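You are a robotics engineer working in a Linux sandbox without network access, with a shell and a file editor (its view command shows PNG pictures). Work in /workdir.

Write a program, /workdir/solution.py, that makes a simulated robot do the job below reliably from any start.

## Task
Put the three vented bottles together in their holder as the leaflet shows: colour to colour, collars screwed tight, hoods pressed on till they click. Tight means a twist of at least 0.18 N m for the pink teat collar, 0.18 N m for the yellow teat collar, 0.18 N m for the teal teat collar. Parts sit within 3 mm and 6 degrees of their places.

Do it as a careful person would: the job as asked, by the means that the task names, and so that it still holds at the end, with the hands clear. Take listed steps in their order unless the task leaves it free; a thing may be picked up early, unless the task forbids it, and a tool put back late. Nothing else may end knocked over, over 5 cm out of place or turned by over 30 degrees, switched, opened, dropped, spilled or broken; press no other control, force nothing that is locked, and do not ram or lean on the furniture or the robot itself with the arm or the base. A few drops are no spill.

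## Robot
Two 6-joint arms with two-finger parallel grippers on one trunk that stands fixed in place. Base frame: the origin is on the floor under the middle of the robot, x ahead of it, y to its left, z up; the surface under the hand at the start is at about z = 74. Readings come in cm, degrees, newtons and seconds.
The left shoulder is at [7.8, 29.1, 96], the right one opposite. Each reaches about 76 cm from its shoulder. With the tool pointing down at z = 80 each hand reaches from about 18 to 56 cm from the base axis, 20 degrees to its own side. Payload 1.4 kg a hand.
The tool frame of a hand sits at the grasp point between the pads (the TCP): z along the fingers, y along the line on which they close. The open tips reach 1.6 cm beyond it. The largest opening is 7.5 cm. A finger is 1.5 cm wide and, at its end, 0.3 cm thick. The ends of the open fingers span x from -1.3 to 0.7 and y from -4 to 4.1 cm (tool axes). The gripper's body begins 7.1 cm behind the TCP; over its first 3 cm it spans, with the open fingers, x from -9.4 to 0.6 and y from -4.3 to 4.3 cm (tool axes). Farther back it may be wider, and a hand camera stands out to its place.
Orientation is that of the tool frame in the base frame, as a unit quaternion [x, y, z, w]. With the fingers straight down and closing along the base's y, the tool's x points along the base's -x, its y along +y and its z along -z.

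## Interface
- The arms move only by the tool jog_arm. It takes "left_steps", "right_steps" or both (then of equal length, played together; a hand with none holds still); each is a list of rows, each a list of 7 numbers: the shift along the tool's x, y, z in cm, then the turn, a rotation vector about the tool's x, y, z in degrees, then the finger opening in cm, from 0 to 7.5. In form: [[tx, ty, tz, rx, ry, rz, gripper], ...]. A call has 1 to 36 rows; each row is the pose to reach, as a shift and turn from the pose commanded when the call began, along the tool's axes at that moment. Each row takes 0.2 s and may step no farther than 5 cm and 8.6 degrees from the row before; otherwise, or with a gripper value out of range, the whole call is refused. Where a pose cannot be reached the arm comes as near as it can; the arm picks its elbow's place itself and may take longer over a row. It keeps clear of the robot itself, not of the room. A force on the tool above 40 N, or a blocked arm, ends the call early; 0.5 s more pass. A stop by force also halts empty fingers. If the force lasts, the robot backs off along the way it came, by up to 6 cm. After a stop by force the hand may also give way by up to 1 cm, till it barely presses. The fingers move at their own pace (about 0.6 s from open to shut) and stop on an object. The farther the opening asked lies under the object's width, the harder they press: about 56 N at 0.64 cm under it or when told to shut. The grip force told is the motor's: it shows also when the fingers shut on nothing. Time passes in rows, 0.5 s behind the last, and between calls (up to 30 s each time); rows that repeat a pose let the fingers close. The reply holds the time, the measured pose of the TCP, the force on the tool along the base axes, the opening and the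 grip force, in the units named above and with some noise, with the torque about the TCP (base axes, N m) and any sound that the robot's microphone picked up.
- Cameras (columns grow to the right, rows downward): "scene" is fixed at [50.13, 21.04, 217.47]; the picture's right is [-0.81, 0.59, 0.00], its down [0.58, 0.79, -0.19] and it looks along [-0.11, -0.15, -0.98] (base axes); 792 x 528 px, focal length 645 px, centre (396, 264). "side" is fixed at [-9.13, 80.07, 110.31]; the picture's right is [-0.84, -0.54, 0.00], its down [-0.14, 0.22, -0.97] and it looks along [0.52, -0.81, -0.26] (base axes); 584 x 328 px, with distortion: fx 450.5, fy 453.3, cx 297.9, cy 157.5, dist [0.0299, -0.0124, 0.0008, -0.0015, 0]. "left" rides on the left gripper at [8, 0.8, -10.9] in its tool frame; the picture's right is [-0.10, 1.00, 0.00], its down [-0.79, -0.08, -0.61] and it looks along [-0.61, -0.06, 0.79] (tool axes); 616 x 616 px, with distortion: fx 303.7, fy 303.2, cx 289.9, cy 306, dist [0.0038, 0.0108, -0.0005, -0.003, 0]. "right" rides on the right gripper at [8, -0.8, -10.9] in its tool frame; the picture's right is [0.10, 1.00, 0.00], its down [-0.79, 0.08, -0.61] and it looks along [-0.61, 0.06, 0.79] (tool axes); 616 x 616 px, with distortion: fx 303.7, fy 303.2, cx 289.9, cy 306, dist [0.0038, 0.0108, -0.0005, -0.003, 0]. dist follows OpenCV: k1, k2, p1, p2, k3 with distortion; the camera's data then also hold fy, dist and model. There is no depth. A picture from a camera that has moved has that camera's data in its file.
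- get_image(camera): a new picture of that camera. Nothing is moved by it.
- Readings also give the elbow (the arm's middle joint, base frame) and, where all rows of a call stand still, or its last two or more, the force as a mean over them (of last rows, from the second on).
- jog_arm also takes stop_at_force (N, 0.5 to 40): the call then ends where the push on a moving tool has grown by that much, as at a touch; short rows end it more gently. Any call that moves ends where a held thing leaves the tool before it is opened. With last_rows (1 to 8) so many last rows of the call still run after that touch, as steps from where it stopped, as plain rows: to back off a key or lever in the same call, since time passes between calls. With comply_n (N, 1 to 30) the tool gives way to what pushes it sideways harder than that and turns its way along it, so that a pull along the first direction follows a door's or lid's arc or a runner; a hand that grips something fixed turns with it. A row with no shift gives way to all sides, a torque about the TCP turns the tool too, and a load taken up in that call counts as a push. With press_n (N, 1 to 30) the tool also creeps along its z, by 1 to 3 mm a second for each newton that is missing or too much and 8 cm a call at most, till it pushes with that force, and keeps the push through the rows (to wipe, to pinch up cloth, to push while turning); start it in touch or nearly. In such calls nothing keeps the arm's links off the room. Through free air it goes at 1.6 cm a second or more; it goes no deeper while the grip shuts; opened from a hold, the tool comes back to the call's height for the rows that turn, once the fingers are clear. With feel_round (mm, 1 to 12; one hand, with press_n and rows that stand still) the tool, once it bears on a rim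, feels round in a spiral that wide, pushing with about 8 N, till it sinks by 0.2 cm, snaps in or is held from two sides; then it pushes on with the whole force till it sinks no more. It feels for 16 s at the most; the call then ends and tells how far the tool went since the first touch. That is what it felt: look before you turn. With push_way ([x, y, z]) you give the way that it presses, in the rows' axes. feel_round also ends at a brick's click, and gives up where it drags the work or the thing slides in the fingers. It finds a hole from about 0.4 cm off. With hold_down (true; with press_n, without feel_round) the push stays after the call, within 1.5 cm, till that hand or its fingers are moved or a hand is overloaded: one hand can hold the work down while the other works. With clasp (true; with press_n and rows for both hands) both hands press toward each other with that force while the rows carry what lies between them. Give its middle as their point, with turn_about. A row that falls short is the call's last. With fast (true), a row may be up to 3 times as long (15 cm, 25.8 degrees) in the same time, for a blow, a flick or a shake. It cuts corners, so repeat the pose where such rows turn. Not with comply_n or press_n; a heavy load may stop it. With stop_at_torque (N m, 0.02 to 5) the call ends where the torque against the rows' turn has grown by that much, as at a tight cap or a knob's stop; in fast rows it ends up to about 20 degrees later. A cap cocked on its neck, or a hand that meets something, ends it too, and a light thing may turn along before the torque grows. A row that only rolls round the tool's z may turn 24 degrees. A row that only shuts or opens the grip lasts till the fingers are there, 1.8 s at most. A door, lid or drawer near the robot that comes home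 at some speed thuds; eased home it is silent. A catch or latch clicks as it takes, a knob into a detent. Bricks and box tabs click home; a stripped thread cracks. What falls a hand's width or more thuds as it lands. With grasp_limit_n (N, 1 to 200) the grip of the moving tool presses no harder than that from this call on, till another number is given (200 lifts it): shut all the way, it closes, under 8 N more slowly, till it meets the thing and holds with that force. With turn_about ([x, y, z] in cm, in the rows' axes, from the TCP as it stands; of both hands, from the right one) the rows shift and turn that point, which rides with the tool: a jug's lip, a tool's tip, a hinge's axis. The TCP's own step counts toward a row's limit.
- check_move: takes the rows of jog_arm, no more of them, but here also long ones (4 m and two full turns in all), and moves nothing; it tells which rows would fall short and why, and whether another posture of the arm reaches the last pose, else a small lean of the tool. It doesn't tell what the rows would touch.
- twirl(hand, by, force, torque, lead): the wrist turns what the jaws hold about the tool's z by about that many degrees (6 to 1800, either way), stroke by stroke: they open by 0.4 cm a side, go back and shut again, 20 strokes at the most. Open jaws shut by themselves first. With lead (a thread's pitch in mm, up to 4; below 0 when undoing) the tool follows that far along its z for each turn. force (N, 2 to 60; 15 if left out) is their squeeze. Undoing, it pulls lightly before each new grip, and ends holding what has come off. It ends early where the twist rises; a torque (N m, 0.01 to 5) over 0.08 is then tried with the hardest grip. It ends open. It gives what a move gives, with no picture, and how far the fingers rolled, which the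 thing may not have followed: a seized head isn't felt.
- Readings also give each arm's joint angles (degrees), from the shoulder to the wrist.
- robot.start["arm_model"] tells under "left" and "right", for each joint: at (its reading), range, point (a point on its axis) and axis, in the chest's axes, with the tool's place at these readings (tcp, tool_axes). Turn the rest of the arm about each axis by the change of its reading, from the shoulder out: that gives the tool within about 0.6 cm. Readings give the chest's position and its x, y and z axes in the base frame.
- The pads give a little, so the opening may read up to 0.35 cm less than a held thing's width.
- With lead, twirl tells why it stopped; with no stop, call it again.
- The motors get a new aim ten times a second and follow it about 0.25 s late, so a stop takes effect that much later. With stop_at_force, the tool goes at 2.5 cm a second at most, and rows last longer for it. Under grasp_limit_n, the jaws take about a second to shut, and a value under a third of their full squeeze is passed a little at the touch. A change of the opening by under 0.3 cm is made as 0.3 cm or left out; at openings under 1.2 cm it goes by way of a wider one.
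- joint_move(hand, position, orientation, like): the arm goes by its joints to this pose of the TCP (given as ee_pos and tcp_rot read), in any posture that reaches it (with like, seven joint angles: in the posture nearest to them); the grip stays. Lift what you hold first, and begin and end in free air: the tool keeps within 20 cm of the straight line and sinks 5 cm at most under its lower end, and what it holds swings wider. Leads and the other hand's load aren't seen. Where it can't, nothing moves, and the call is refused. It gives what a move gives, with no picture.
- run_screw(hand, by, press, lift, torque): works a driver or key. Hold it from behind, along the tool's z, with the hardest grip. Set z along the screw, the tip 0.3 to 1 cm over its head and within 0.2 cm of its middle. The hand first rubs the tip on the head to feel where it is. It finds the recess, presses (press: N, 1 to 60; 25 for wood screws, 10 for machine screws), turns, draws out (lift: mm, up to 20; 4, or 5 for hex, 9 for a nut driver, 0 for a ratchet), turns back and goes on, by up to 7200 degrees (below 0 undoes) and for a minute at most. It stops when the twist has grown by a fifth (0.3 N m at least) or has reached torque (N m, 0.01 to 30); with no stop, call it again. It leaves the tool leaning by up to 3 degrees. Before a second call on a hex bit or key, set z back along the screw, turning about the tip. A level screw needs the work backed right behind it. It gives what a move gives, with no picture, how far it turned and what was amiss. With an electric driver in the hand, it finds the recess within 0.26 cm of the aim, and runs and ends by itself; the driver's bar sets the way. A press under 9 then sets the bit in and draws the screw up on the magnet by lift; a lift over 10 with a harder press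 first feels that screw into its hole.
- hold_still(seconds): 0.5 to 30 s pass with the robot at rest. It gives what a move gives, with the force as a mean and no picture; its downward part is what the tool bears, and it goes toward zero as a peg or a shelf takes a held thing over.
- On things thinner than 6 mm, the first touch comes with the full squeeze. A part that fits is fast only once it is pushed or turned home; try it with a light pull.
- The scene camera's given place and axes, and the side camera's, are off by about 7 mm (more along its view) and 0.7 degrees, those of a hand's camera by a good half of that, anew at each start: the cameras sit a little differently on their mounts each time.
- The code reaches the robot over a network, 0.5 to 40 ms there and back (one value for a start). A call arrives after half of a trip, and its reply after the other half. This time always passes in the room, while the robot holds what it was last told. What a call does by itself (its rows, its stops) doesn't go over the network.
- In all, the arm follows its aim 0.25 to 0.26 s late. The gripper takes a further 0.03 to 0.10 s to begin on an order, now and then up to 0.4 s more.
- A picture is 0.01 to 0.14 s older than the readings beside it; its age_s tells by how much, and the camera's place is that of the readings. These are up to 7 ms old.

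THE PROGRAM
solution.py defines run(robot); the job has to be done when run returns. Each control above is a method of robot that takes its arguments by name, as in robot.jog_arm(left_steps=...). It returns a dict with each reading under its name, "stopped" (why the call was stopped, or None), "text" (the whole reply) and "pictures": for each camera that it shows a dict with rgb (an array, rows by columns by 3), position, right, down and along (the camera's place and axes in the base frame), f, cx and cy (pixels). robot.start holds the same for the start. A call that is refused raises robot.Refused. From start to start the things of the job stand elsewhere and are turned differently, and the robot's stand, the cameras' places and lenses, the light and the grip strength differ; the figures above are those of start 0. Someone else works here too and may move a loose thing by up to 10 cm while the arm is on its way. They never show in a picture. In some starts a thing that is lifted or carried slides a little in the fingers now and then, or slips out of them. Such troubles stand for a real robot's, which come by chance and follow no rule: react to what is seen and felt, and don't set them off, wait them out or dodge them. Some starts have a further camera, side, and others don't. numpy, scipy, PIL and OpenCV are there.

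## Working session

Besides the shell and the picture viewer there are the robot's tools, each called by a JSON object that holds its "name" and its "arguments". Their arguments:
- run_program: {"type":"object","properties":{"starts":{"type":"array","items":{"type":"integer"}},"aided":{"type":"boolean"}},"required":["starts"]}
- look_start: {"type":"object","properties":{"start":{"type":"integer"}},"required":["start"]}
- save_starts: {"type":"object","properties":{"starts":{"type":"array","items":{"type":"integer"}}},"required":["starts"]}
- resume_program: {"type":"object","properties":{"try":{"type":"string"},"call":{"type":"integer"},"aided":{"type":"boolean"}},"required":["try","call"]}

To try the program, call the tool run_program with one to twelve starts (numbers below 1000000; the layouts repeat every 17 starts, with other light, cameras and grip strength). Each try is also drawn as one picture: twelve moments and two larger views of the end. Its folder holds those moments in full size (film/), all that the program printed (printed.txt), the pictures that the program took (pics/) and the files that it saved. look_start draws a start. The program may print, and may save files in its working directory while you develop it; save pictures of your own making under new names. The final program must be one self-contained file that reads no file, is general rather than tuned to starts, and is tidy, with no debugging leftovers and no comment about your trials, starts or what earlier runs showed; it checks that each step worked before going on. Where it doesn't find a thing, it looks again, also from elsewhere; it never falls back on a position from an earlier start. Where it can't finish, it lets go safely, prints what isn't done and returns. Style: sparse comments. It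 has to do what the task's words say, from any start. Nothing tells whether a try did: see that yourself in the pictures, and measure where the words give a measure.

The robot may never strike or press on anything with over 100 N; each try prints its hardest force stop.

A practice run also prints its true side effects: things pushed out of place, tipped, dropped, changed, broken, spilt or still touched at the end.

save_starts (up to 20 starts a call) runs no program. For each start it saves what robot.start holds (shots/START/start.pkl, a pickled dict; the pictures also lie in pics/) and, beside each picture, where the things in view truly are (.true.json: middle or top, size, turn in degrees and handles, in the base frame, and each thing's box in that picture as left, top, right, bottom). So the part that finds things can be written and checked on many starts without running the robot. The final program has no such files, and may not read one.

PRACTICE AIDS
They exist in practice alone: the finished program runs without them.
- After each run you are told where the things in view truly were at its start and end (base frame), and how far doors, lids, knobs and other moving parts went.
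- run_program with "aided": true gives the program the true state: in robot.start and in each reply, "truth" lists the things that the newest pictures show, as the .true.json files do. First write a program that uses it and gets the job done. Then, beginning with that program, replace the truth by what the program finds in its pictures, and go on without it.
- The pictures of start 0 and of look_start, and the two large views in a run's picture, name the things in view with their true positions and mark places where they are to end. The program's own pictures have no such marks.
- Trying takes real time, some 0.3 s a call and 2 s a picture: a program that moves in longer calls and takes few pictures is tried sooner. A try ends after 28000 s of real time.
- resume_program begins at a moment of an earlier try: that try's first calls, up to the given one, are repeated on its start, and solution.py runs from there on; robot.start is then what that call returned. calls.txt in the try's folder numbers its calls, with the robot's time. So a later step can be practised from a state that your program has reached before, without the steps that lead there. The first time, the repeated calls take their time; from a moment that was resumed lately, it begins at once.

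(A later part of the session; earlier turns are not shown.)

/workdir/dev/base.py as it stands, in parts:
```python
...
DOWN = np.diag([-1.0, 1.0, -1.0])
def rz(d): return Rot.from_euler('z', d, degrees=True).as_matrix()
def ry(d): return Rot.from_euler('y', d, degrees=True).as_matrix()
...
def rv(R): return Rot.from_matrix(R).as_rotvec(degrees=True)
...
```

{"name": "run_program", "arguments": {"starts": [0], "aided": true}}

```text
start 0: the program ran to its end; ended at 81 s after 104 calls; force stops 0; side effects: none; picture: runs/003_start0/film.png
truly, at the start (base frame, cm): bottle holder middle [43.8, 3.2, 75.8], turned -118.0 degrees; pink vented bottle middle [38.4, 27.5, 79.2], turned -104.0 degrees; vent tube middle [47.6, 40.5, 80.2], turned -91.0 degrees; yellow vented bottle middle [26.8, 21.9, 79.2], turned -70.0 degrees; vent tube middle [47.6, 35.0, 80.2], turned -91.0 degrees; teal vented bottle middle [25.9, 36.5, 79.2], turned -63.0 degrees; vent tube middle [47.5, 29.5, 80.2], turned -91.0 degrees; pink teat collar middle [22.6, -25.9, 76.6], turned -4.0 degrees; pink bottle hood middle [42.6, -14.4, 76.3], turned -16.0 degrees; yellow teat collar middle [31.8, -15.1, 76.6], turned 30.0 degrees; yellow bottle hood middle [50.1, -35.3, 76.3], turned -37.0 degrees; teal teat collar middle [31.9, -26.9, 76.6], turned -22.0 degrees; teal bottle hood middle [52.9, -21.4, 76.3], turned 18.0 degrees; drying stand middle [47.6, 35.0, 78.8], turned -91.0 degrees; leaflet middle [68.9, 6.5, 87.3], turned -86.0 degrees
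truly, at the end (base frame, cm): bottle holder middle [43.8, 3.2, 75.8], turned -118.0 degrees; pink vented bottle middle [38.4, 27.5, 79.2], turned -104.0 degrees; vent tube middle [47.6, 40.5, 80.2], turned -91.0 degrees; yellow vented bottle middle [26.7, 22.0, 79.2], turned -71.0 degrees; vent tube middle [47.6, 35.0, 80.2], turned -91.0 degrees; teal vented bottle middle [25.9, 36.5, 79.2], turned -63.0 degrees; vent tube middle [47.5, 29.5, 80.2], turned -91.0 degrees; pink teat collar middle [22.6, -25.9, 76.6], turned -4.0 degrees; pink bottle hood middle [42.6, -14.4, 76.3], turned -16.0 degrees; yellow teat collar middle [31.8, -15.1, 76.6], turned 30.0 degrees; yellow bottle hood middle [50.1, -35.3, 76.3], turned -37.0 degrees; teal teat collar middle [31.9, -26.9, 76.6], turned -22.0 degrees; teal bottle hood middle [52.9, -21.4, 76.3], turned 18.0 degrees; drying stand middle [47.6, 35.0, 78.8], turned -91.0 degrees
1, -0.01] w 0.0 43.0 None
2 0.4 left t 78.8 p [21.78 15.34 82.17] err [ -8.22 -14.66 -18.23] rot [-0.84 -0.6  57.8 ] F [-0.5, -0.1, 1.8] T [0.0, 0.05, -0.01] w 0.0 43.7 None
2 0.2 left t 79.7 p [21.84 15.23 82.09] err [ -8.16 -14.77 -18.11] rot [-1.08 -0.72 57.74] F [0.6, 0.3, 0.8] T [0.04, 0.06, 0.0] w 0.0 43.1 None
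2 0 left t 80.6 p [21.89 15.21 81.87] err [ -8.11 -14.79 -18.13] rot [-1.08 -0.72 57.74] F [0.4, -0.7, 0.5] T [0.04, 0.05, -0.01] w 0.0 43.2 None
{'stopped': None, 'text': 'every row is in reach', 'every row is in reach': '', 'truth': [{'name': 'bottle holder', 'centre': [43.8, 3.2, 75.8], 'size': [24.0, 8.0, 3.7], 'yaw': -118.0, 'tilt': 0, 'foot_top_z': [74.0, 77.7]}, {'name': 'pink vented bottle', 'centre': [38.4, 27.5, 79.2], 'size': [4.8, 4.8, 10.4], 'yaw': -104.0, 'tilt': 0, 'foot_top_z': [74.0, 84.4]}, {'name': 'vent tube', 'centre': [47.6, 40.5, 80.2], 'size': [3.4, 3.4, 10.1], 'yaw': -91.0, 'tilt': 0, 'foot_top_z': [75.2, 85.3]}, {'name': 'yellow vented bottle', 'centre': [26.7, 22.0, 79.2], 'size': [4.8, 4.8, 10.4], 'yaw': -71.0, 'tilt': 0, 'foot_top_z': [74.0, 84.4]}, {'name': 'vent tube', 'centre': [47.6, 35.0, 80.2], 'size': [3.4, 3.4, 10.1], 'yaw': -91.0, 'tilt': 0, 'foot_top_z': [75.2, 85.3]}, {'name': 'teal vented bottle', 'centre': [25.9, 36.5, 79.2], 'size': [4.8, 4.8, 10.4], 'yaw': -63.0, 'tilt': 0, 'foot_top_z': [74.0, 84.4]}, {'name': 'vent tube', 'centre': [47.5, 29.5, 80.2], 'size': [3.4, 3.4, 10.1], 'yaw': -91.0, 'tilt': 0, 'foot_top_z': [75.2, 85.3]}, {'name': 'pink teat collar', 'centre': [22.6, -25.9, 76.6], 'size': [4.5, 4.5, 5.2], 'yaw': -4.0, 'tilt': 0, 'foot_top_z': [74.0, 79.2]}, {'name': 'pink bottle hood', 'centre': [42.6, -14.4, 76.3], 'size': [4.5, 4.5, 4.6], 'yaw': -16.0, 'tilt': 0, 'foot_top_z': [74.0, 78.6]}, {'name': 'yellow teat collar', 'centre': [31.8, -15.1, 76.6], 'size': [4.5, 4.5, 5.2], 'yaw': 30.0, 'tilt': 0, 'foot_top_z': [74.0, 79.2]}, {'name': 'yellow bottle hood', 'centre': [50.1, -35.3, 76.3], 'size': [4.5, 4.5, 4.6], 'yaw': -37.0, 'tilt': 0, 'foot_top_z': [74.0, 78.6]}, {'name': 'teal teat collar', 'centre': [31.9, -26.9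, 76.6], 'size': [4.5, 4.5, 5.2], 'yaw': -22.0, 'tilt': 0, 'foot_top_z': [74.0, 79.2]}, {'name': 'teal bottle hood', 'centre': [52.9, -21.4, 76.3], 'size': [4.5, 4.5, 4.6], 'yaw': 18.0, 'tilt': 0, 'foot_top_z': [74.0, 78.6]}, {'name': 'drying stand', 'centre': [47.6, 35.0, 78.8], 'size': [18.0, 8.0, 9.7], 'yaw': -91.0, 'tilt': 0, 'foot_top_z': [74.0, 83.7]}], 'pictures': {}}
```

```bash
cd /workdir; ls runs/003_start0 | head -20; cut -c1-230 runs/003_start0/printed.txt | head -110
```

```text
calls.txt
film
film.png
log.pkl
pics
printed.txt
solution.py
dict_keys(['stopped', 'text', 'time', 'left_ee_pos', 'left_tcp_rot', 'left_ft_force', 'left_wrist_torque', 'left_width', 'left_grasp_force', 'left_joint angles', 'left_elbow', 'right_ee_pos', 'right_tcp_rot', 'right_ft_force', 'ri
[{'name': 'bottle holder', 'centre': [43.8, 3.2, 75.8], 'size': [24.0, 8.0, 3.7], 'yaw': -118.0, 'tilt': 0, 'foot_top_z': [74.0, 77.7]}, {'name': 'pink vented bottle', 'centre': [38.4, 27.5, 79.2], 'size': [4.8, 4.8, 10.4], 'yaw':
time: 1.6
left_ee_pos: [35.0, 25.11, 99.83]
left_tcp_rot: [-0.002, 1.0, 0.004, 0.007]
left_ft_force: [-0.1, -0.7, -0.5]
left_wrist_torque: [0.04, -0.03, 0.05]
left_width: 7.5
left_grasp_force: 0.1
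left_joint angles: [8.6, 13.8, 0.0, 84.7, 80.7, 90.5, 8.9]
left_elbow: [14.19, 28.8, 121.61]
right_ee_pos: [27.81, -44.56, 96.99]
right_tcp_rot: [0.003, 1.0, -0.008, -0.001]
right_ft_force: [0.1, 0.4, 0.1]
right_wrist_torque: [0.01, 0.0, -0.01]
right_width: 7.5
right_grasp_force: 0.0
right_joint angles: [-28.6, 5.7, 0.0, 100.9, 73.0, 90.9, -28.2]
right_elbow: [10.11, -32.19, 122.3]
left joints allow a turn about the tool's z of: [130.0, -110.0]
chest position: [0.0, 0.0, 95.97]
chest axes: [[1.0, 0.0, 0.0], [0.0, 1.0, 0.0], [0.0, 0.0, 1.0]]
dict_keys(['stopped', 'text', 'time', 'left_ee_pos', 'left_tcp_rot', 'left_ft_force', 'left_wrist_torque', 'left_width', 'left_grasp_force', 'left_joint angles', 'left_elbow', 'right_ee_pos', 'right_tcp_rot', 'right_ft_force', 'ri
 left t 1.6 p [35.   25.11 99.83] err [ 0.    0.11 -0.17] rot [ 0.46 -0.8   0.23] F [-0.1, -0.7, -0.5] T [0.04, -0.03, 0.05] w 7.5 0.1 None
taken dict_keys(['stopped', 'text', 'taken', 'truth', 'pictures'])
[{'name': 'bottle holder', 'centre': [43.8, 3.2, 75.8], 'size': [24.0, 8.0, 3.7], 'yaw': -118.0, 'tilt': 0, 'foot_top_z': [74.0, 77.7]}, {'name': 'pink vented bottle', 'centre': [38.4, 27.5, 79.2], 'size': [4.8, 4.8, 10.4], 'yaw':
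 right t 3.7 p [ 34.98 -24.88  97.98] err [-0.02  0.12 -0.02] rot [ 0.11 -0.34  0.34] F [-2.8, -0.4, -1.1] T [0.03, 0.02, 0.04] w 7.5 0.1 None
 left t 5.6 p [40.01 10.06 96.23] err [0.01 0.06 0.23] rot [-0.23 -1.03 -0.23] F [-4.4, 3.5, -3.0] T [-0.06, -0.01, -0.03] w 7.5 0.0 None
 left t 7.2 p [42.05  3.08 90.28] err [0.05 0.08 0.28] rot [-0.46 -0.8  -0.11] F [-3.1, 3.3, -1.0] T [-0.01, 0.02, -0.04] w 7.5 0.1 None
 left t 8.3 p [46.76  1.75 88.4 ] err [ 1.76 -1.25  0.4 ] rot [-3.44 -5.62  0.23] F [-9.1, 6.1, -3.0] T [-0.29, -0.44, 0.0] w 7.5 0.0 None
 left t 9.1 p [46.79  1.73 88.41] err [ 1.79 -1.27 -7.59] rot [-5.52 -4.09 45.18] F [-9.8, 5.3, -2.7] T [-0.29, -0.43, -0.01] w 7.5 0.0 None
 left t 10.2 p [46.94  2.1  87.44] err [ 1.94 -0.9  -8.56] rot [-6.58 -2.37 77.95] F [1.7, -1.4, -0.1] T [-0.27, -0.41, 0.0] w 7.5 0.1 None
 left t 13.9 p [44.72  3.52 87.2 ] err [-0.28  0.52 -8.8 ] rot [ 0.32  0.21 57.57] F [4.7, -2.9, -0.5] T [-0.03, 0.06, -0.02] w 7.5 0.1 None
 left t 15.7 p [44.75  3.24 88.26] err [-0.25  0.24 -7.74] rot [-1.2  -0.84 58.41] F [-6.1, 2.5, -1.7] T [0.0, -0.05, 0.0] w 7.5 0.1 None
 left t 17.4 p [44.69  3.38 88.15] err [-0.31  0.38 -7.85] rot [-1.38  0.19 57.82] F [-5.8, 6.6, -1.4] T [-0.09, -0.02, -0.02] w 7.5 0.1 None
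 left t 19.1 p [44.67  6.93 84.07] err [-3.33  1.93 -7.93] rot [-1.3   0.27 58.23] F [-0.8, 2.3, -0.3] T [-0.07, -0.01, 0.03] w 7.5 0.0 None
 left t 21.6 p [26.27 14.97 87.42] err [-18.73 -10.03  -8.58] rot [ 0.   -0.36 58.  ] F [-0.9, 0.5, 0.0] T [0.04, -0.02, -0.05] w 7.5 0.1 None
 left t 23.0 p [23.1  19.25 81.49] err [-23.9  -10.75  -8.51] rot [-0.12 -0.6  58.15] F [1.9, -1.6, 0.6] T [0.1, 0.0, 0.03] w 7.5 0.0 None
 left t 23.9 p [21.65 16.05 81.54] err [-16.35 -11.95  -8.46] rot [-0.24 -0.6  57.9 ] F [-0.3, 0.7, -0.2] T [0.07, 0.01, -0.09] w 7.5 0.0 None
 left t 24.6 p [21.34 15.53 81.46] err [-5.66 -6.47 -8.54] rot [-0.12 -0.36 57.74] F [-1.7, 2.3, -0.3] T [0.0, 0.03, -0.04] w 7.5 0.0 None
 left t 25.4 p [21.35 15.53 81.46] err [ -8.65 -14.47 -18.54] rot [-0.12 -0.36 57.74] F [-1.9, 1.7, 0.1] T [0.05, -0.03, -0.04] w 7.5 0.1 None
 right t 27.1 p [ 32.1  -15.07  90.39] err [ 0.1  -0.07  0.39] rot [ 0.46 -0.34  0.34] F [0.0, -0.7, 1.0] T [0.03, 0.05, 0.04] w 7.5 0.2 None
 right t 28.4 p [ 32.11 -14.83  83.31] err [0.11 0.17 0.31] rot [ 0.57 -0.34  0.34] F [0.1, -0.8, 2.1] T [-0.02, 0.09, 0.05] w 7.5 0.2 None
 right t 29.9 p [ 41.84 -13.91  83.12] err [-0.16  0.09  0.12] rot [ 0.46 -0.34 -0.23] F [-4.3, -1.3, -0.1] T [0.02, -0.04, -0.07] w 7.5 0.0 None
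 right t 31.7 p [41.74 -3.4  91.71] err [-0.26 -0.4  -0.29] rot [-0.34  1.6   0.23] F [3.5, 1.7, 1.3] T [-0.02, 0.09, 0.07] w 7.5 0.0 None
 right t 32.4 p [42.02 -3.23 91.33] err [ 0.02 -6.23 -0.67] rot [-0.23  1.26  0.23] F [8.8, 6.4, 2.1] T [0.03, 0.11, 0.05] w 7.5 0.0 None
 right t 33.8 p [41.84 -3.45 91.83] err [-0.16 -6.45 -0.17] rot [  0.36   0.07 -37.63] F [2.2, 1.2, 0.4] T [-0.02, 0.03, -0.04] w 7.5 0.1 None
 right t 36.5 p [ 19.33 -21.47  93.67] err [-15.67   3.53  -1.33] rot [  0.35  -0.47 -36.  ] F [-1.2, -0.3, -2.9] T [0.0, -0.07, 0.0] w 7.5 0.1 None
 right t 37.6 p [ 19.22 -21.58  93.71] err [-15.78   3.42  -1.29] rot [  0.     0.   -36.36] F [-1.5, -0.6, -3.8] T [0.0, -0.07, 0.02] w 6.0 0.1 None
 right t 38.7 p [ 19.48 -21.51  94.  ] err [-15.52   3.49  -1.  ] rot [  0.35  -0.58 -36.36] F [-1.0, -0.7, -2.2] T [0.02, -0.03, 0.01] w 4.5 0.1 None
 right t 39.9 p [ 19.47 -21.48  94.14] err [-15.53   3.52  -0.86] rot [  0.35  -0.58 -36.47] F [-0.8, -0.2, -1.4] T [0.01, -0.01, 0.03] w 3.0 0.0 None
 right t 41.0 p [ 19.47 -21.47  94.15] err [-15.53   3.53  -0.85] rot [  0.35  -0.58 -36.36] F [-1.6, -0.2, -1.6] T [0.07, -0.02, -0.03] w 1.5 0.0 None
 right t 42.1 p [ 19.49 -21.47  94.15] err [-15.51   3.53  -0.85] rot [  0.35  -0.58 -36.47] F [-1.3, -0.4, -1.1] T [0.05, -0.05, 0.03] w 0.0 43.0 None
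 left t 43.2 p [21.44 15.37 81.44] err [ -8.56 -14.63 -18.56] rot [-0.36 -0.24 57.74] F [-1.9, 2.2, 0.6] T [0.05, 0.01, -0.04] w 6.0 0.1 None
 left t 44.4 p [21.47 15.38 81.45] err [ -8.53 -14.62 -18.55] rot [-0.36 -0.24 57.74] F [0.2, 0.7, -1.0] T [0.01, 0.02, 0.0] w 4.5 0.1 None
 left t 45.5 p [21.49 15.35 81.45] err [ -8.51 -14.65 -18.55] rot [-0.36 -0.36 57.74] F [-0.7, 0.0, -0.5] T [0.0, 0.02, -0.04] w 3.0 0.1 None
 left t 46.6 p [21.49 15.36 81.43] err [ -8.51 -14.64 -18.57] rot [-0.36 -0.24 57.74] F [-0.8, 1.2, 0.0] T [0.01, 0.01, 0.02] w 1.5 0.1 None
 left t 47.8 p [21.52 15.38 81.45] err [ -8.48 -14.62 -18.55] rot [-0.36 -0.36 57.9 ] F [0.1, -0.2, -0.4] T [0.03, 0.02, -0.03] w 0.0 43.1 None
0 0.1 left t 48.7 p [21.52 15.38 81.45] err [ -8.58 -14.62 -18.55] rot [-0.36 -0.36 57.9 ] F [1.2, -0.5, -0.7] T [0.0, 0.0, 0.0] w 0.0 43.2 None
0 0.2 left t 49.6 p [21.58 15.41 81.45] err [ -8.62 -14.59 -18.55] rot [-0.36 -0.36 57.9 ] F [0.0, 0.3, 0.6] T [-0.02, 0.02, 0.01] w 0.0 43.1 None
0 0.3 left t 50.5 p [21.66 15.54 81.44] err [ -8.64 -14.46 -18.56] rot [-0.36 -0.36 58.  ] F [-0.8, -0.8, 0.7] T [-0.03, 0.01, 0.02] w 0.0 43.1 None
0 0.4 left t 51.4 p [21.71 15.66 81.48] err [ -8.69 -14.34 -18.52] rot [-0.36 -0.36 58.  ] F [-0.5, -0.8, -0.8] T [0.05, 0.02, 0.0] w 0.0 42.9 None
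0 0.6 left t 52.3 p [21.83 15.85 81.46] err [ -8.77 -14.15 -18.54] rot [-0.36 -0.36 58.  ] F [-0.5, -0.4, -0.8] T [-0.03, -0.02, 0.04] w 0.0 43.0 None
0 0.8 left t 53.3 p [21.92 16.04 81.45] err [ -8.88 -13.96 -18.55] rot [-0.36 -0.48 58.  ] F [-0.1, -0.2, -2.5] T [0.04, 0.0, 0.02] w 0.0 42.9 None
0 1.0 left t 54.2 p [22.   16.18 81.46] err [ -9.   -13.82 -18.54] rot [-0.36 -0.48 58.  ] F [-0.3, -1.1, -1.3] T [-0.02, -0.02, 0.01] w 0.0 42.8 None
0 0.8 left t 55.1 p [21.97 16.13 81.46] err [ -8.83 -13.87 -18.54] rot [-0.36 -0.48 57.9 ] F [-0.6, 0.1, -0.3] T [0.0, -0.02, 0.03] w 0.0 43.4 None
0 0.6 left t 56.0 p [21.92 16.02 81.47] err [ -8.68 -13.98 -18.53] rot [-0.36 -0.48 57.8 ] F [0.0, 0.8, -0.1] T [-0.03, -0.04, 0.03] w 0.0 43.3 None
0 0.4 left t 56.9 p [21.84 15.86 81.44] err [ -8.56 -14.14 -18.56] rot [-0.36 -0.36 57.74] F [0.2, 1.3, -0.2] T [-0.01, -0.01, -0.02] w 0.0 43.0 None
0 0.2 left t 57.8 p [21.74 15.66 81.47] err [ -8.46 -14.34 -18.53] rot [-0.36 -0.36 57.74] F [-0.1, 1.4, -0.2] T [-0.01, 0.0, -0.04] w 0.0 43.5 None
0 0 left t 58.7 p [21.58 15.42 81.49] err [ -8.42 -14.58 -18.51] rot [-0.36 -0.36 57.74] F [0.7, 1.8, -1.3] T [0.02, -0.04, -0.05] w 0.0 42.8 None
1 0.1 left t 59.6 p [21.57 15.39 81.5 ] err [ -8.43 -14.71 -18.5 ] rot [-0.48 -0.48 57.74] F [3.1, 0.1, -1.3] T [-0.03, -0.02, -0.07] w 0.0 43.0 None
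1 0.2 left t 60.5 p [21.63 15.39 81.57] err [ -8.37 -14.81 -18.43] rot [-0.72 -0.48 57.8 ] F [1.8, -0.9, -0.6] T [0.03, -0.01, 0.0] w 0.0 43.0 None
1 0.3 left t 61.5 p [21.62 15.37 81.58] err [ -8.38 -14.93 -18.42] rot [-0.72 -0.48 57.74] F [2.1, -0.5, -1.4] T [0.0, 0.01, 0.0] w 0.0 43.5 None
1 0.4 left t 62.4 p [21.51 15.42 81.6 ] err [ -8.49 -14.98 -18.4 ] rot [-0.72 -0.6  57.74] F [3.5, -1.4, -0.4] T [0.0, 0.01, -0.05] w 0.0 43.0 None
1 0.6 left t 63.3 p [21.38 15.54 81.57] err [ -8.62 -15.06 -18.43] rot [-0.72 -0.48 57.8 ] F [1.7, -1.1, -1.0] T [0.0, -0.03, 0.01] w 0.0 42.6 None
1 0.8 left t 64.2 p [21.19 15.67 81.62] err [ -8.81 -15.13 -18.38] rot [-0.72 -0.6  57.8 ] F [2.4, -0.2, -0.4] T [0.0, -0.02, -0.01] w 0.0 42.9 None
1 1.0 left t 65.1 p [20.99 15.77 81.57] err [ -9.01 -15.23 -18.43] rot [-0.72 -0.48 57.8 ] F [2.3, -0.2, -0.2] T [0.03, -0.01, -0.01] w 0.0 43.1 None
1 0.8 left t 66.0 p [20.99 15.78 81.56] err [ -9.01 -15.02 -18.44] rot [-0.72 -0.48 57.8 ] F [-0.6, 0.5, 0.3] T [0.0, 0.0, 0.02] w 0.0 42.8 None
1 0.6 left t 66.9 p [21.   15.76 81.56] err [ -9.   -14.84 -18.44] rot [-0.72 -0.48 57.8 ] F [-1.3, 1.5, 0.0] T [-0.02, -0.03, -0.02] w 0.0 43.5 None
1 0.4 left t 67.8 p [21.18 15.74 81.6 ] err [ -8.82 -14.66 -18.4 ] rot [-0.84 -0.6  57.9 ] F [-2.4, 0.4, 0.6] T [0.03, -0.01, 0.03] w 0.0 42.8 None
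1 0.2 left t 68.8 p [21.34 15.62 81.51] err [ -8.66 -14.58 -18.49] rot [-0.6  -0.48 57.9 ] F [-1.5, 1.0, -0.3] T [0.03, 0.01, -0.01] w 0.0 43.1 None
1 0 left t 69.7 p [21.51 15.5  81.55] err [ -8.49 -14.5  -18.45] rot [-0.72 -0.48 57.74] F [-1.2, 1.8, 0.2] T [-0.03, 0.01, -0.03] w 0.0 42.6 None
2 0.1 left t 70.6 p [21.51 15.48 81.56] err [ -8.49 -14.52 -18.54] rot [-0.72 -0.48 57.74] F [-1.5, 1.0, -0.7] T [0.02, -0.01, -0.06] w 0.0 43.5 None
2 0.2 left t 71.5 p [21.56 15.44 81.65] err [ -8.44 -14.56 -18.55] rot [-0.84 -0.6  57.74] F [-1.2, 1.1, -1.2] T [0.02, 0.0, -0.04] w 0.0 42.9 None
2 0.3 left t 72.4 p [21.42 15.52 81.67] err [ -8.58 -14.48 -18.63] rot [-0.36 -0.36 57.74] F [-0.3, 0.5, -1.6] T [-0.01, -0.07, 0.0] w 0.0 42.9 None
2 0.4 left t 73.3 p [21.53 15.45 81.75] err [ -8.47 -14.55 -18.65] rot [-0.48 -0.36 57.74] F [-1.7, 2.2, -2.7] T [-0.04, -0.05, -0.03] w 0.0 42.9 None
2 0.6 left t 74.2 p [21.53 15.47 81.89] err [ -8.47 -14.53 -18.71] rot [-0.36 -0.24 57.74] F [-0.4, 0.8, -3.1] T [0.0, -0.04, 0.0] w 0.0 42.8 None
2 0.8 left t 75.1 p [21.51 15.47 82.03] err [ -8.49 -14.53 -18.77] rot [-0.36 -0.24 57.74] F [-0.4, -0.1, -1.7] T [-0.06, 0.01, -0.01] w 0.0 43.1 None
2 1.0 left t 76.0 p [21.48 15.48 82.23] err [ -8.52 -14.52 -18.77] rot [-0.24 -0.24 57.8 ] F [0.6, 0.1, -1.8] T [-0.03, -0.03, 0.01] w 0.0 43.2 None
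2 0.8 left t 77.0 p [21.5  15.46 82.23] err [ -8.5  -14.54 -18.57] rot [-0.24 -0.24 57.8 ] F [0.6, -1.0, -1.5] T [-0.02, 0.01, -0.01] w 0.0 43.1 None
2 0.6 left t 77.9 p [21.58 15.44 82.21] err [ -8.42 -14.56 -18.39] rot [-0.36 -0.36 57.8 ] F [0.5, 0.2, 0.5] T [0.05, 0.01, -0.01] w 0.0 43.0 None
2 0.4 left t 78.8 p [21.78 15.34 82.17] err [ -8.22 -14.66 -18.23] rot [-0.84 -0.6  57.8 ] F [-0.5, -0.1, 1.8] T [0.0, 0.05, -0.01] w 0.0 43.7 None
2 0.2 left t 79.7 p [21.84 15.23 82.09] err [ -8.16 -14.77 -18.11] rot [-1.08 -0.72 57.74] F [0.6, 0.3, 0.8] T [0.04, 0.06, 0.0] w 0.0 43.1 None
2 0 left t 80.6 p [21.89 15.21 81.87] err [ -8.11 -14.79 -18.13] rot [-1.08 -0.72 57.74] F [0.4, -0.7, 0.5] T [0.04, 0.05, -0.01] w 0.0 43.2 None
{'stopped': None, 'text': 'every row is in reach', 'every row is in reach': '', 'truth': [{'name': 'bottle holder', 'centre': [43.8, 3.2, 75.8], 'size': [24.0, 8.0, 3.7], 'yaw': -118.0, 'tilt': 0, 'foot_top_z': [74.0, 77.7]}, {'na
```

```bash
cd /workdir; python3 - <<'E'
import pickle,numpy as np
L=pickle.load(open('runs/003_start0/log.pkl','rb'))
for i,(n,kw,r,c) in enumerate(L[:60]):
    if n=='jog_arm':
        h=list(kw)[0].split('_')[0]
        ex=[l for l in r['text'].split('\n') if not l.startswith(('left_','right_','chest','time'))]
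        print(i,h,r[h+'_ee_pos'],r[h+'_joint angles'],ex,list(r['pictures']))
E
head -20 runs/003_start0/calls.txt | cut -c1-200; ls runs/003_start0/pics | head
```

```text
1 left [35.0, 25.11, 99.83] [8.6, 13.8, 0.0, 84.7, 80.7, 90.5, 8.9] ["left joints allow a turn about the tool's z of: [130.0, -110.0]"] []
3 right [34.98, -24.88, 97.98] [8.7, 14.1, 0.0, 88.7, 76.9, 90.0, 8.4] ["right joints allow a turn about the tool's z of: [110.0, -130.0]"] []
6 left [40.01, 10.06, 96.23] [27.5, 36.9, 0.0, 59.6, 82.5, 90.2, 27.3] ["left joints allow a turn about the tool's z of: [150.0, -90.0]"] []
8 left [42.05, 3.08, 90.28] [33.7, 53.0, 0.0, 45.1, 80.9, 90.0, 33.5] ["left joints allow a turn about the tool's z of: [160.0, -80.0]"] []
10 left [46.76, 1.75, 88.4] [32.0, 64.6, 0.0, 26.9, 81.9, 90.1, 32.2] ["left joints allow a turn about the tool's z of: [0.0, -80.0]"] []
12 left [46.79, 1.73, 88.41] [32.0, 64.7, 0.0, 26.7, 82.0, 90.1, 32.2] ['left hand out of reach, approached as far as the arm can: row 1 (row 1: joint 4 at its end (1 is at the shoulder); short by 1.2 cm and 6.0 degrees)', "left joints allow a turn about the tool's z of: [0.0, -80.0]"] []
14 left [46.94, 2.1, 87.44] [32.5, 66.6, 0.0, 24.9, 81.9, 90.1, 20.5] ['left hand out of reach, approached as far as the arm can: row 3 (row 3: joint 4 at its end (1 is at the shoulder); short by 0.3 cm and 6.0 degrees)', "left joints allow a turn about the tool's z of: [10.0, -100.0]"] []
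16 left [44.72, 3.52, 87.2] [29.6, 42.9, 0.0, 70.2, 67.3, 90.0, 117.2] ['left hand out of reach, approached as far as the arm can: row 16 (row 16: joint 6 at its end (1 is at the shoulder); short by 0.1 cm and 6.0 degrees)', "left joints allow a turn about the tool's z of: [110.0, 0.0]"] []
18 left [44.75, 3.24, 88.26] [29.3, 47.0, 0.0, 60.7, 71.0, 90.1, 87.8] ["left joints allow a turn about the tool's z of: [80.0, -30.0]"] []
20 left [44.69, 3.38, 88.15] [39.8, 50.0, 0.0, 55.5, 77.7, 119.1, 98.7] ["left joints allow a turn about the tool's z of: [40.0, -10.0]"] []
22 left [44.67, 6.93, 84.07] [45.9, 58.6, 0.0, 60.0, 82.7, 146.5, 116.3] ["left joints allow a turn about the tool's z of: [30.0, 0.0]"] []
24 left [26.27, 14.97, 87.42] [26.7, 0.9, 0.0, 128.5, 50.3, 90.3, 84.8] ["left joints allow a turn about the tool's z of: [220.0, -30.0]"] []
26 left [23.1, 19.25, 81.49] [20.2, -0.7, 0.0, 146.3, 33.9, 90.4, 78.3] ["left joints allow a turn about the tool's z of: [150.0, -30.0]"] []
28 left [21.65, 16.05, 81.54] [29.8, -0.7, 0.0, 146.3, 33.9, 90.3, 87.7] ["left hand out of reach, approached as far as the arm can: row 2 (row 2: the arm would meet the robot's body; short by 1.0 cm and 0.0 degrees)", "left joints allow a turn about the tool's z of: [110.0, 0.0]"] []
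30 left [21.34, 15.53, 81.46] [31.5, -0.3, 0.0, 146.2, 33.9, 90.2, 89.3] ["left hand out of reach, approached as far as the arm can: row 1 (row 1: the arm would meet the robot's body; short by 1.8 cm and 0.0 degrees)", "left joints allow a turn about the tool's z of: [110.0, 0.0]"] []
32 left [21.35, 15.53, 81.46] [31.5, -0.3, 0.0, 146.2, 33.9, 90.2, 89.3] ["left hand out of reach, approached as far as the arm can: row 1 (row 1: the arm would meet the robot's body; short by 2.6 cm and 0.0 degrees)", "left joints allow a turn about the tool's z of: [110.0, 0.0]"] []
34 right [32.1, -15.07, 90.39] [26.0, 16.5, 0.0, 103.2, 59.9, 89.6, 25.6] ["right joints allow a turn about the tool's z of: [90.0, -150.0]"] []
36 right [32.11, -14.83, 83.31] [26.3, 22.8, 0.0, 111.9, 44.8, 89.6, 26.0] ["right joints allow a turn about the tool's z of: [90.0, -150.0]"] []
38 right [41.84, -13.91, 83.12] [21.6, 41.3, 0.0, 82.5, 55.7, 89.7, 22.0] ["right joints allow a turn about the tool's z of: [100.0, -140.0]"] []
40 right [41.74, -3.4, 91.71] [33.4, 57.2, 0.0, 34.5, 89.9, 89.5, 33.2] ["right joints allow a turn about the tool's z of: [80.0, 0.0]"] []
42 right [42.02, -3.23, 91.33] [33.4, 57.6, 0.0, 34.5, 89.2, 89.5, 33.1] ['right hand out of reach, approached as far as the arm can: row 1 (row 1: joint 4 at its end (1 is at the shoulder); short by 3.1 cm and 0.0 degrees)', "right joints allow a turn about the tool's z of: [80.0, 0.0]"] []
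44 right [41.84, -3.45, 91.83] [35.2, 57.2, 0.0, 33.9, 88.7, 89.7, 12.7] ['right hand out of reach, approached as far as the arm can: row 4 (row 4: joint 4 at its end (1 is at the shoulder); short by 0.3 cm and 3.0 degrees)', "right joints allow a turn about the tool's z of: [100.0, -130.0]"] []
46 right [19.33, -21.47, 93.67] [19.4, -20.8, 0.0, 131.3, 68.9, 90.0, 55.4] ["right joints allow a turn about the tool's z of: [60.0, -200.0]"] []
48 right [19.22, -21.58, 93.71] [19.2, -20.8, 0.0, 131.2, 69.5, 90.0, 55.4] ["right joints allow a turn about the tool's z of: [60.0, -200.0]"] []
50 right [19.48, -21.51, 94.0] [19.2, -20.8, 0.0, 130.5, 69.6, 90.0, 55.5] ["right joints allow a turn about the tool's z of: [60.0, -200.0]"] []
52 right [19.47, -21.48, 94.14] [19.2, -20.8, 0.0, 130.2, 70.0, 90.1, 55.7] ["right joints allow a turn about the tool's z of: [60.0, -200.0]"] []
54 right [19.47, -21.47, 94.15] [19.3, -20.8, 0.0, 130.2, 70.0, 90.1, 55.6] ["right joints allow a turn about the tool's z of: [60.0, -200.0]"] []
56 right [19.49, -21.47, 94.15] [19.2, -20.7, 0.0, 130.1, 70.0, 90.1, 55.7] ["right joints allow a turn about the tool's z of: [60.0, -200.0]"] []
58 left [21.44, 15.37, 81.44] [31.5, 0.0, 0.0, 145.9, 33.7, 90.1, 89.4] ["left joints allow a turn about the tool's z of: [140.0, -20.0]"] []
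1 1.6 s jog_arm
2 1.6 s get_image
3 3.7 s jog_arm
4 3.7 s get_image
5 3.7 s get_image
6 5.6 s jog_arm
7 5.7 s get_image
8 7.2 s jog_arm
9 7.2 s get_image
10 8.3 s jog_arm
11 8.3 s get_image
12 9.1 s jog_arm
13 9.1 s get_image
14 10.2 s jog_arm
15 10.2 s get_image
16 13.9 s jog_arm
17 13.9 s get_image
18 15.7 s jog_arm
19 15.7 s get_image
20 17.4 s jog_arm
000_left.json
000_left.png
000_right.json
000_right.png
000_scene.json
000_scene.png
000_side.json
000_side.png
002_left.json
002_left.png
```

View /workdir/runs/003_start0/film.png

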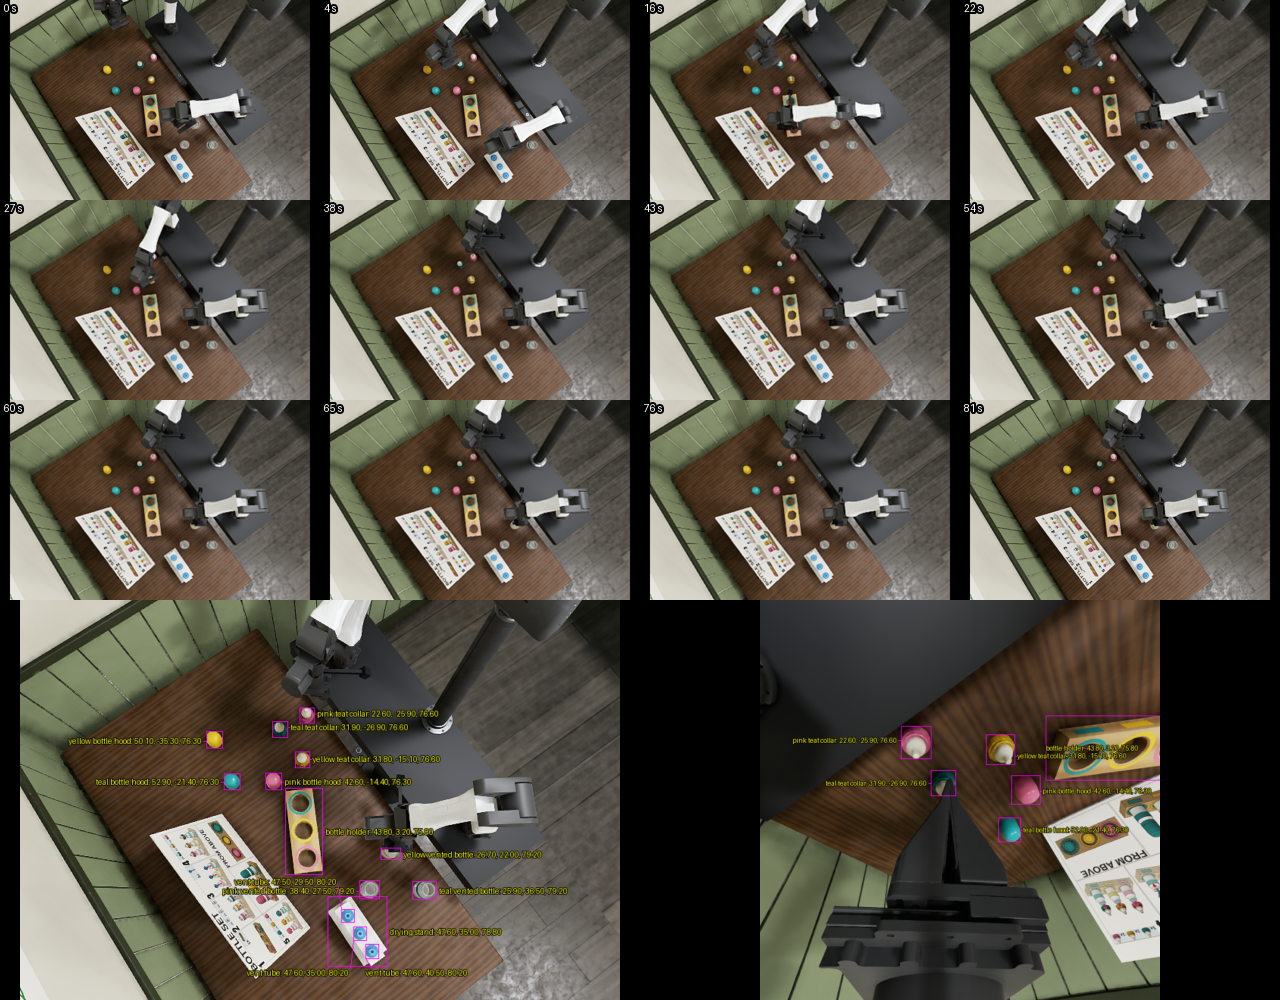

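```bash
cd /workdir; cat > dev/kin0.py <<'E'
import numpy as np, pickle
from scipy.spatial.transform import Rotation as Rot
from base import *
class Kin:
    def __init__(s,m,chest):
        idx=[0,1,3,4,5,6]
        s.at=np.array(m['at'])[idx]; s.rng=np.array(m['range'])[idx]
        s.pt=np.array(m['point'])[idx]+chest; s.ax=np.array(m['axis'])[idx]; s.ax/=np.linalg.norm(s.ax,axis=1)[:,None]
        s.tcp=np.array(m['tcp'])+chest; s.R0=Rot.from_matrix(np.array(m['tool_axes']).T).as_matrix()
    def fk(s,q,full=False):
        R=np.eye(3); t=np.zeros(3); P=[];A=[]
        for i in range(6):
            P.append(R@s.pt[i]+t); A.append(R@s.ax[i])
            Ri=cv2.Rodrigues(s.ax[i]*np.radians(q[i]-s.at[i]))[0]
            t=t+R@(s.pt[i]-Ri@s.pt[i]); R=R@Ri
        p=R@s.tcp+t; Rt=R@s.R0
        return (p,Rt,np.array(P),np.array(A)) if full else (p,Rt)
    def ik(s,p,R,q0):
        q=np.array(q0,float)
        for it in range(60):
            pp,Rt,P,A=s.fk(q,True)
            e=np.r_[p-pp,20*cv2.Rodrigues(R@Rt.T)[0].ravel()]
            if np.abs(e).max()<1e-3: return q
            J=np.vstack([np.cross(A,pp-P).T,20*A.T])
            d=np.degrees(np.linalg.solve(J.T@J+0.5*np.eye(6),J.T@e)); q+=d*min(1,20/np.abs(d).max())
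            q[2]=max(q[2],1)
        return None
if __name__=='__main__':
    L=pickle.load(open('../runs/003_start0/log.pkl','rb'))
    st=L[0][2]
    K={h:Kin(st['arm_model'][h],np.array(st['chest position'])) for h in ('left','right')}
    for n,kw,r,c in L[:40]:
        if n=='jog_arm':
            h=list(kw)[0].split('_')[0]
            q=np.array(r[h+'_joint angles'])[[0,1,3,4,5,6]]
            p,R=K[h].fk(q); print(h,p-r[h+'_ee_pos'],rv(R@Rot.from_quat(r[h+'_tcp_rot']).as_matrix().T))
    k=K['left']; print(k.fk([0,0,90,90,90,0],True))
    # reach, radial from the shoulder axis
    for lean in (0,5,10,20,30):
      for roll in (0,45,90,110):
        out=[]
        for z in (76,80,84,88,92,96,100):
            best=0; q=[0,20,90,70,90,roll]
            for r in np.arange(30,75,0.5):
                R=ry(-lean)@rz(roll)@DOWN
                p=np.array([6+r,30,z])
                qq=k.ik(p,R,q)
                if qq is None: break
                q=qq
                if (q>k.rng[:,0]+2).all() and (q<k.rng[:,1]-2).all(): best=r
            out.append(best)
        print(lean,roll,out)
E
cd dev; python3 kin0.py
```

```text
left [-0.01 -0.04 -0.  ] [-0.09 -0.06  0.08]
right [ 0.01 -0.03 -0.03] [-0.07  0.04 -0.05]
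left [ 0.02  0.02 -0.06] [-0.06  0.06  0.03]
left [-0.01 -0.03 -0.02] [-0.1  -0.03 -0.08]
left [ 0.04  0.02 -0.05] [ 0.02 -0.02 -0.02]
left [ 0.02  0.04 -0.06] [ 0.02  0.1  -0.02]
left [0.03 0.   0.03] [-0.11 -0.09 -0.04]
left [-0.04  0.   -0.02] [0.03 0.03 0.03]
left [-0.03  0.02 -0.05] [0.06 0.08 0.1 ]
left [-0.02 -0.03 -0.02] [ 0.05 -0.01 -0.03]
left [ 0.01 -0.05 -0.03] [-0.16 -0.03  0.01]
left [ 0.02  0.01 -0.02] [-0.03 -0.1   0.11]
left [ 0.02 -0.02 -0.01] [ 0.02 -0.05 -0.05]
left [-0.01  0.02 -0.05] [-0.07  0.03  0.01]
left [-0.05  0.01 -0.06] [-0.    0.09  0.06]
left [-0.06  0.01 -0.06] [-0.    0.09  0.06]
right [-0.07  0.01 -0.07] [0.07 0.15 0.06]
right [-0.02  0.01 -0.02] [ 0.    0.07 -0.04]
right [ 0.01 -0.03 -0.01] [ 0.   -0.01 -0.17]
(array([ 28.1 ,  30.  , 104.34]), array([[-1., -0., -0.],
       [-0.,  1., -0.],
       [ 0., -0., -1.]]), array([[  6.  ,  30.  ,  91.88],
       [  8.  ,  30.  ,  95.97],
       [  8.  ,  29.99, 122.37],
       [ 32.51,  30.  , 128.36],
       [ 36.45,  30.  , 120.97],
       [ 32.5 ,  30.  , 117.44]]), array([[ 0.,  0., -1.],
       [ 0.,  1.,  0.],
       [ 0.,  1.,  0.],
       [ 0.,  1., -0.],
       [ 1., -0., -0.],
       [ 0.,  0.,  1.]]))
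0 0 [np.float64(49.0), np.float64(48.5), np.float64(47.5), np.float64(46.0), np.float64(43.5), np.float64(39.5), np.float64(33.5)]
0 45 [np.float64(50.0), np.float64(49.5), np.float64(48.5), np.float64(47.0), np.float64(44.5), np.float64(41.0), np.float64(35.0)]
0 90 [np.float64(53.0), np.float64(52.5), np.float64(51.5), np.float64(50.0), np.float64(47.5), np.float64(44.0), np.float64(38.0)]
0 110 [np.float64(54.5), np.float64(54.0), np.float64(53.0), np.float64(51.5), np.float64(49.0), np.float64(45.5), np.float64(39.5)]
5 0 [np.float64(51.0), np.float64(50.5), np.float64(49.5), np.float64(48.5), np.float64(46.5), np.float64(43.0), np.float64(38.5)]
5 45 [np.float64(52.0), np.float64(51.5), np.float64(51.0), np.float64(49.5), np.float64(47.5), np.float64(44.5), np.float64(40.0)]
5 90 [np.float64(55.0), np.float64(54.5), np.float64(54.0), np.float64(52.5), np.float64(50.5), np.float64(48.0), np.float64(43.5)]
5 110 [np.float64(56.5), np.float64(56.0), np.float64(55.5), np.float64(54.0), np.float64(52.5), np.float64(49.5), np.float64(45.0)]
10 0 [np.float64(53.0), np.float64(52.5), np.float64(51.5), np.float64(50.5), np.float64(49.0), np.float64(46.5), np.float64(42.5)]
10 45 [np.float64(54.0), np.float64(53.5), np.float64(53.0), np.float64(52.0), np.float64(50.0), np.float64(47.5), np.float64(44.0)]
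10 90 [np.float64(57.0), np.float64(57.0), np.float64(56.0), np.float64(55.0), np.float64(53.5), np.float64(51.0), np.float64(47.5)]
10 110 [np.float64(59.0), np.float64(58.5), np.float64(57.5), np.float64(56.5), np.float64(55.0), np.float64(53.0), np.float64(49.5)]
20 0 [np.float64(57.5), np.float64(57.0), np.float64(56.0), np.float64(55.0), np.float64(53.5), np.float64(51.5), np.float64(49.0)]
20 45 [np.float64(58.5), np.float64(58.0), np.float64(57.0), np.float64(56.0), np.float64(54.5), np.float64(53.0), np.float64(50.5)]
20 90 [np.float64(61.5), np.float64(61.0), np.float64(60.5), np.float64(59.5), np.float64(58.0), np.float64(56.0), np.float64(54.0)]
20 110 [np.float64(63.0), np.float64(62.5), np.float64(62.0), np.float64(61.0), np.float64(59.5), np.float64(58.0), np.float64(56.0)]
30 0 [np.float64(61.5), np.float64(61.0), np.float64(60.5), np.float64(59.5), np.float64(58.0), np.float64(56.0), np.float64(54.0)]
30 45 [np.float64(62.5), np.float64(62.0), np.float64(61.5), np.float64(60.5), np.float64(59.0), np.float64(57.5), np.float64(55.5)]
30 90 [np.float64(65.0), np.float64(65.0), np.float64(64.5), np.float64(63.5), np.float64(62.5), np.float64(61.0), np.float64(59.0)]
30 110 [np.float64(66.5), np.float64(66.5), np.float64(66.0), np.float64(65.0), np.float64(64.0), np.float64(62.5), np.float64(60.5)]
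```

```bash
cd /workdir; cat > dev/base.py <<'E'
import numpy as np, pickle, cv2, time
from scipy.spatial.transform import Rotation as Rot
np.set_printoptions(precision=2, suppress=True, linewidth=200)
DOWN = np.diag([-1.0, 1.0, -1.0])
def rm(v): return cv2.Rodrigues(np.radians(np.array(v,float)))[0]
def rv(R): return Rot.from_matrix(R).as_rotvec(degrees=True)
def rz(d): return rm([0,0,d])
def ry(d): return rm([0,d,0])
def rx(d): return rm([d,0,0])
def att(head,lean): return rz(head)@ry(-lean)@DOWN
IDX=[0,1,3,4,5,6]
class Kin:
    def __init__(s,m,chest):
        s.at=np.array(m['at'])[IDX]; s.rng=np.array(m['range'])[IDX]
        s.pt=np.array(m['point'])[IDX]+chest; s.ax=np.array(m['axis'])[IDX]; s.ax/=np.linalg.norm(s.ax,axis=1)[:,None]
        s.tcp=np.array(m['tcp'])+chest; s.R0=Rot.from_matrix(np.array(m['tool_axes']).T).as_matrix()
    def fk(s,q,full=False):
        R=np.eye(3); t=np.zeros(3); P=[];A=[]
        for i in range(6):
            P.append(R@s.pt[i]+t); A.append(R@s.ax[i])
            Ri=cv2.Rodrigues(s.ax[i]*np.radians(q[i]-s.at[i]))[0]
            t=t+R@(s.pt[i]-Ri@s.pt[i]); R=R@Ri
        p=R@s.tcp+t; Rt=R@s.R0
        return (p,Rt,np.array(P),np.array(A)) if full else (p,Rt)
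    def ik(s,p,R,q0):
        q=np.array(q0,float)
        for it in range(60):
            pp,Rt,P,A=s.fk(q,True)
            e=np.r_[p-pp,20*cv2.Rodrigues(R@Rt.T)[0].ravel()]
            if np.abs(e).max()<1e-3: return q
            J=np.vstack([np.cross(A,pp-P).T,20*A.T])
            d=np.degrees(np.linalg.solve(J.T@J+0.5*np.eye(6),J.T@e)); q+=d*min(1,20/np.abs(d).max())
            q[2]=max(q[2],1)
        return None
    def margin(s,p,R,q0):
        q=s.ik(np.array(p,float),R,q0)
        return -99 if q is None else min((q-s.rng[:,0]).min(),(s.rng[:,1]-q).min())
LOG=[]
class Rig:
    def __init__(s, robot):
        s.robot=robot; s.r=robot.start
        s.cmd={h:s.pose(h) for h in ('left','right')}
        s.w={h:7.5 for h in ('left','right')}
        s.kin={h:Kin(robot.start['arm_model'][h],np.array(robot.start['chest position'])) for h in s.w}
        LOG.append(('start',None,robot.start,None))
    def pose(s,h):
        return np.array(s.r[h+'_ee_pos'],float), Rot.from_quat(s.r[h+'_tcp_rot']).as_matrix()
    def q(s,h): return np.array(s.r[h+'_joint angles'])[IDX]
    def az(s,h,p): return np.degrees(np.arctan2(p[1]-(30 if h=='left' else -30),p[0]-6))
    def call(s,name,**kw):
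        r=getattr(s.robot,name)(**kw)
        if 'left_ee_pos' in r: s.r=r
        LOG.append((name,kw,r,{h:(c[0].copy(),c[1].copy()) for h,c in s.cmd.items()}))
        return r
    def move(s,h,p=None,R=None,w=None,step=3.0,turn=7.0,hold=1,**kw):
        p0,R0=s.cmd[h]
        p=p0 if p is None else np.array(p,float); R=R0 if R is None else R
        m=s.kin[h].margin(p,R,s.q(h))
        if m<2: print('UNREACHABLE',h,p,m); return None
        if w is not None: s.w[h]=w
        d=R0.T@(p-p0); a=rv(R0.T@R)
        n=int(max(1,np.ceil(np.linalg.norm(d)/step),np.ceil(np.linalg.norm(a)/turn)))
        rows=[[*map(float,d*min(1,(i+1)/n)),*map(float,a*min(1,(i+1)/n)),s.w[h]] for i in range(min(36,n+hold))]
        s.cmd[h]=(p,R)
        r=s.call('jog_arm',**{h+'_steps':rows},**kw)
        ex=s.extra()
        if ex: print(ex)
        if r['stopped'] or 'out of reach' in r['text']: s.cmd[h]=s.pose(h)
        return r
    def extra(s): return [l for l in s.r['text'].split('\n') if not l.startswith(('left_','right_','chest','time','left joints','right joints'))]
    def show(s,h,tag=''):
        p,R=s.pose(h); c=s.cmd[h]
        print(tag,h,len(LOG)-1,'t',s.r['time'],'p',p,'err',p-c[0],'rot',rv(R@c[1].T),'F',s.r[h+'_ft_force'],'T',s.r[h+'_wrist_torque'],'w',s.r[h+'_width'],s.r[h+'_grasp_force'],s.r['stopped'])
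    def img(s,c): return s.call('get_image',camera=c)
    def true(s,name,r=None):
        return [t for t in (r or s.r).get('truth',[]) if t['name']==name]
def dump(): pickle.dump(LOG,open('log.pkl','wb'))
E
cat > dev/e2.py <<'E'
def run(robot):
    g=Rig(robot)
    def go(h,p,dh,lean,**k):
        if g.move(h,p,att(g.az(h,p)+dh,lean),**k): g.show(h); g.img(h)
    try:
        go('left',[35,25,98],0,10); go('right',[35,-25,98],0,10); g.img('scene')
        for p,dh,lean in [([42,10,96],0,20),([46,5,92],0,25),([48,5,86],0,25),([48,8,82],0,25),([46,5,88],40,30),([46,8,88],-30,30),([44,10,88],0,5),([42,8,88],60,0),([42,8,88],-60,0),([45,5,90],0,45),([52,8,94],20,60),([56,12,92],20,75),([56,0,92],20,75),([42,10,96],0,20),([50,30,96],0,25),([51,30,89],0,25),([52,35,88],0,45),([42,28,96],0,10),([42,28,89],0,10),([30,22,96],0,0),([31,22,88],0,10),([38,24,98],0,10)]:
            go('left',p,dh,lean)
        for p,dh,lean in [([36,-13,88],0,10),([35,-13,82],0,20),([35,-13,82],0,45),([46,-12,83],0,20),([46,-12,82],0,50),([44,-8,90],0,25),([46,3,90],0,30),([47,5,84],0,30),([44,0,88],-40,30),([44,0,88],30,30),([40,-5,86],70,0),([40,-5,86],-70,0),([35,-25,95],0,10)]:
            go('right',p,dh,lean)
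        for w in (4.5,0):
            g.move('right',w=w); g.show('right'); g.img('right')
            g.move('left',w=w); g.show('left'); g.img('left')
    finally: dump()
E
cat dev/base.py dev/e2.py > solution.py
```

```text
(no output)
```

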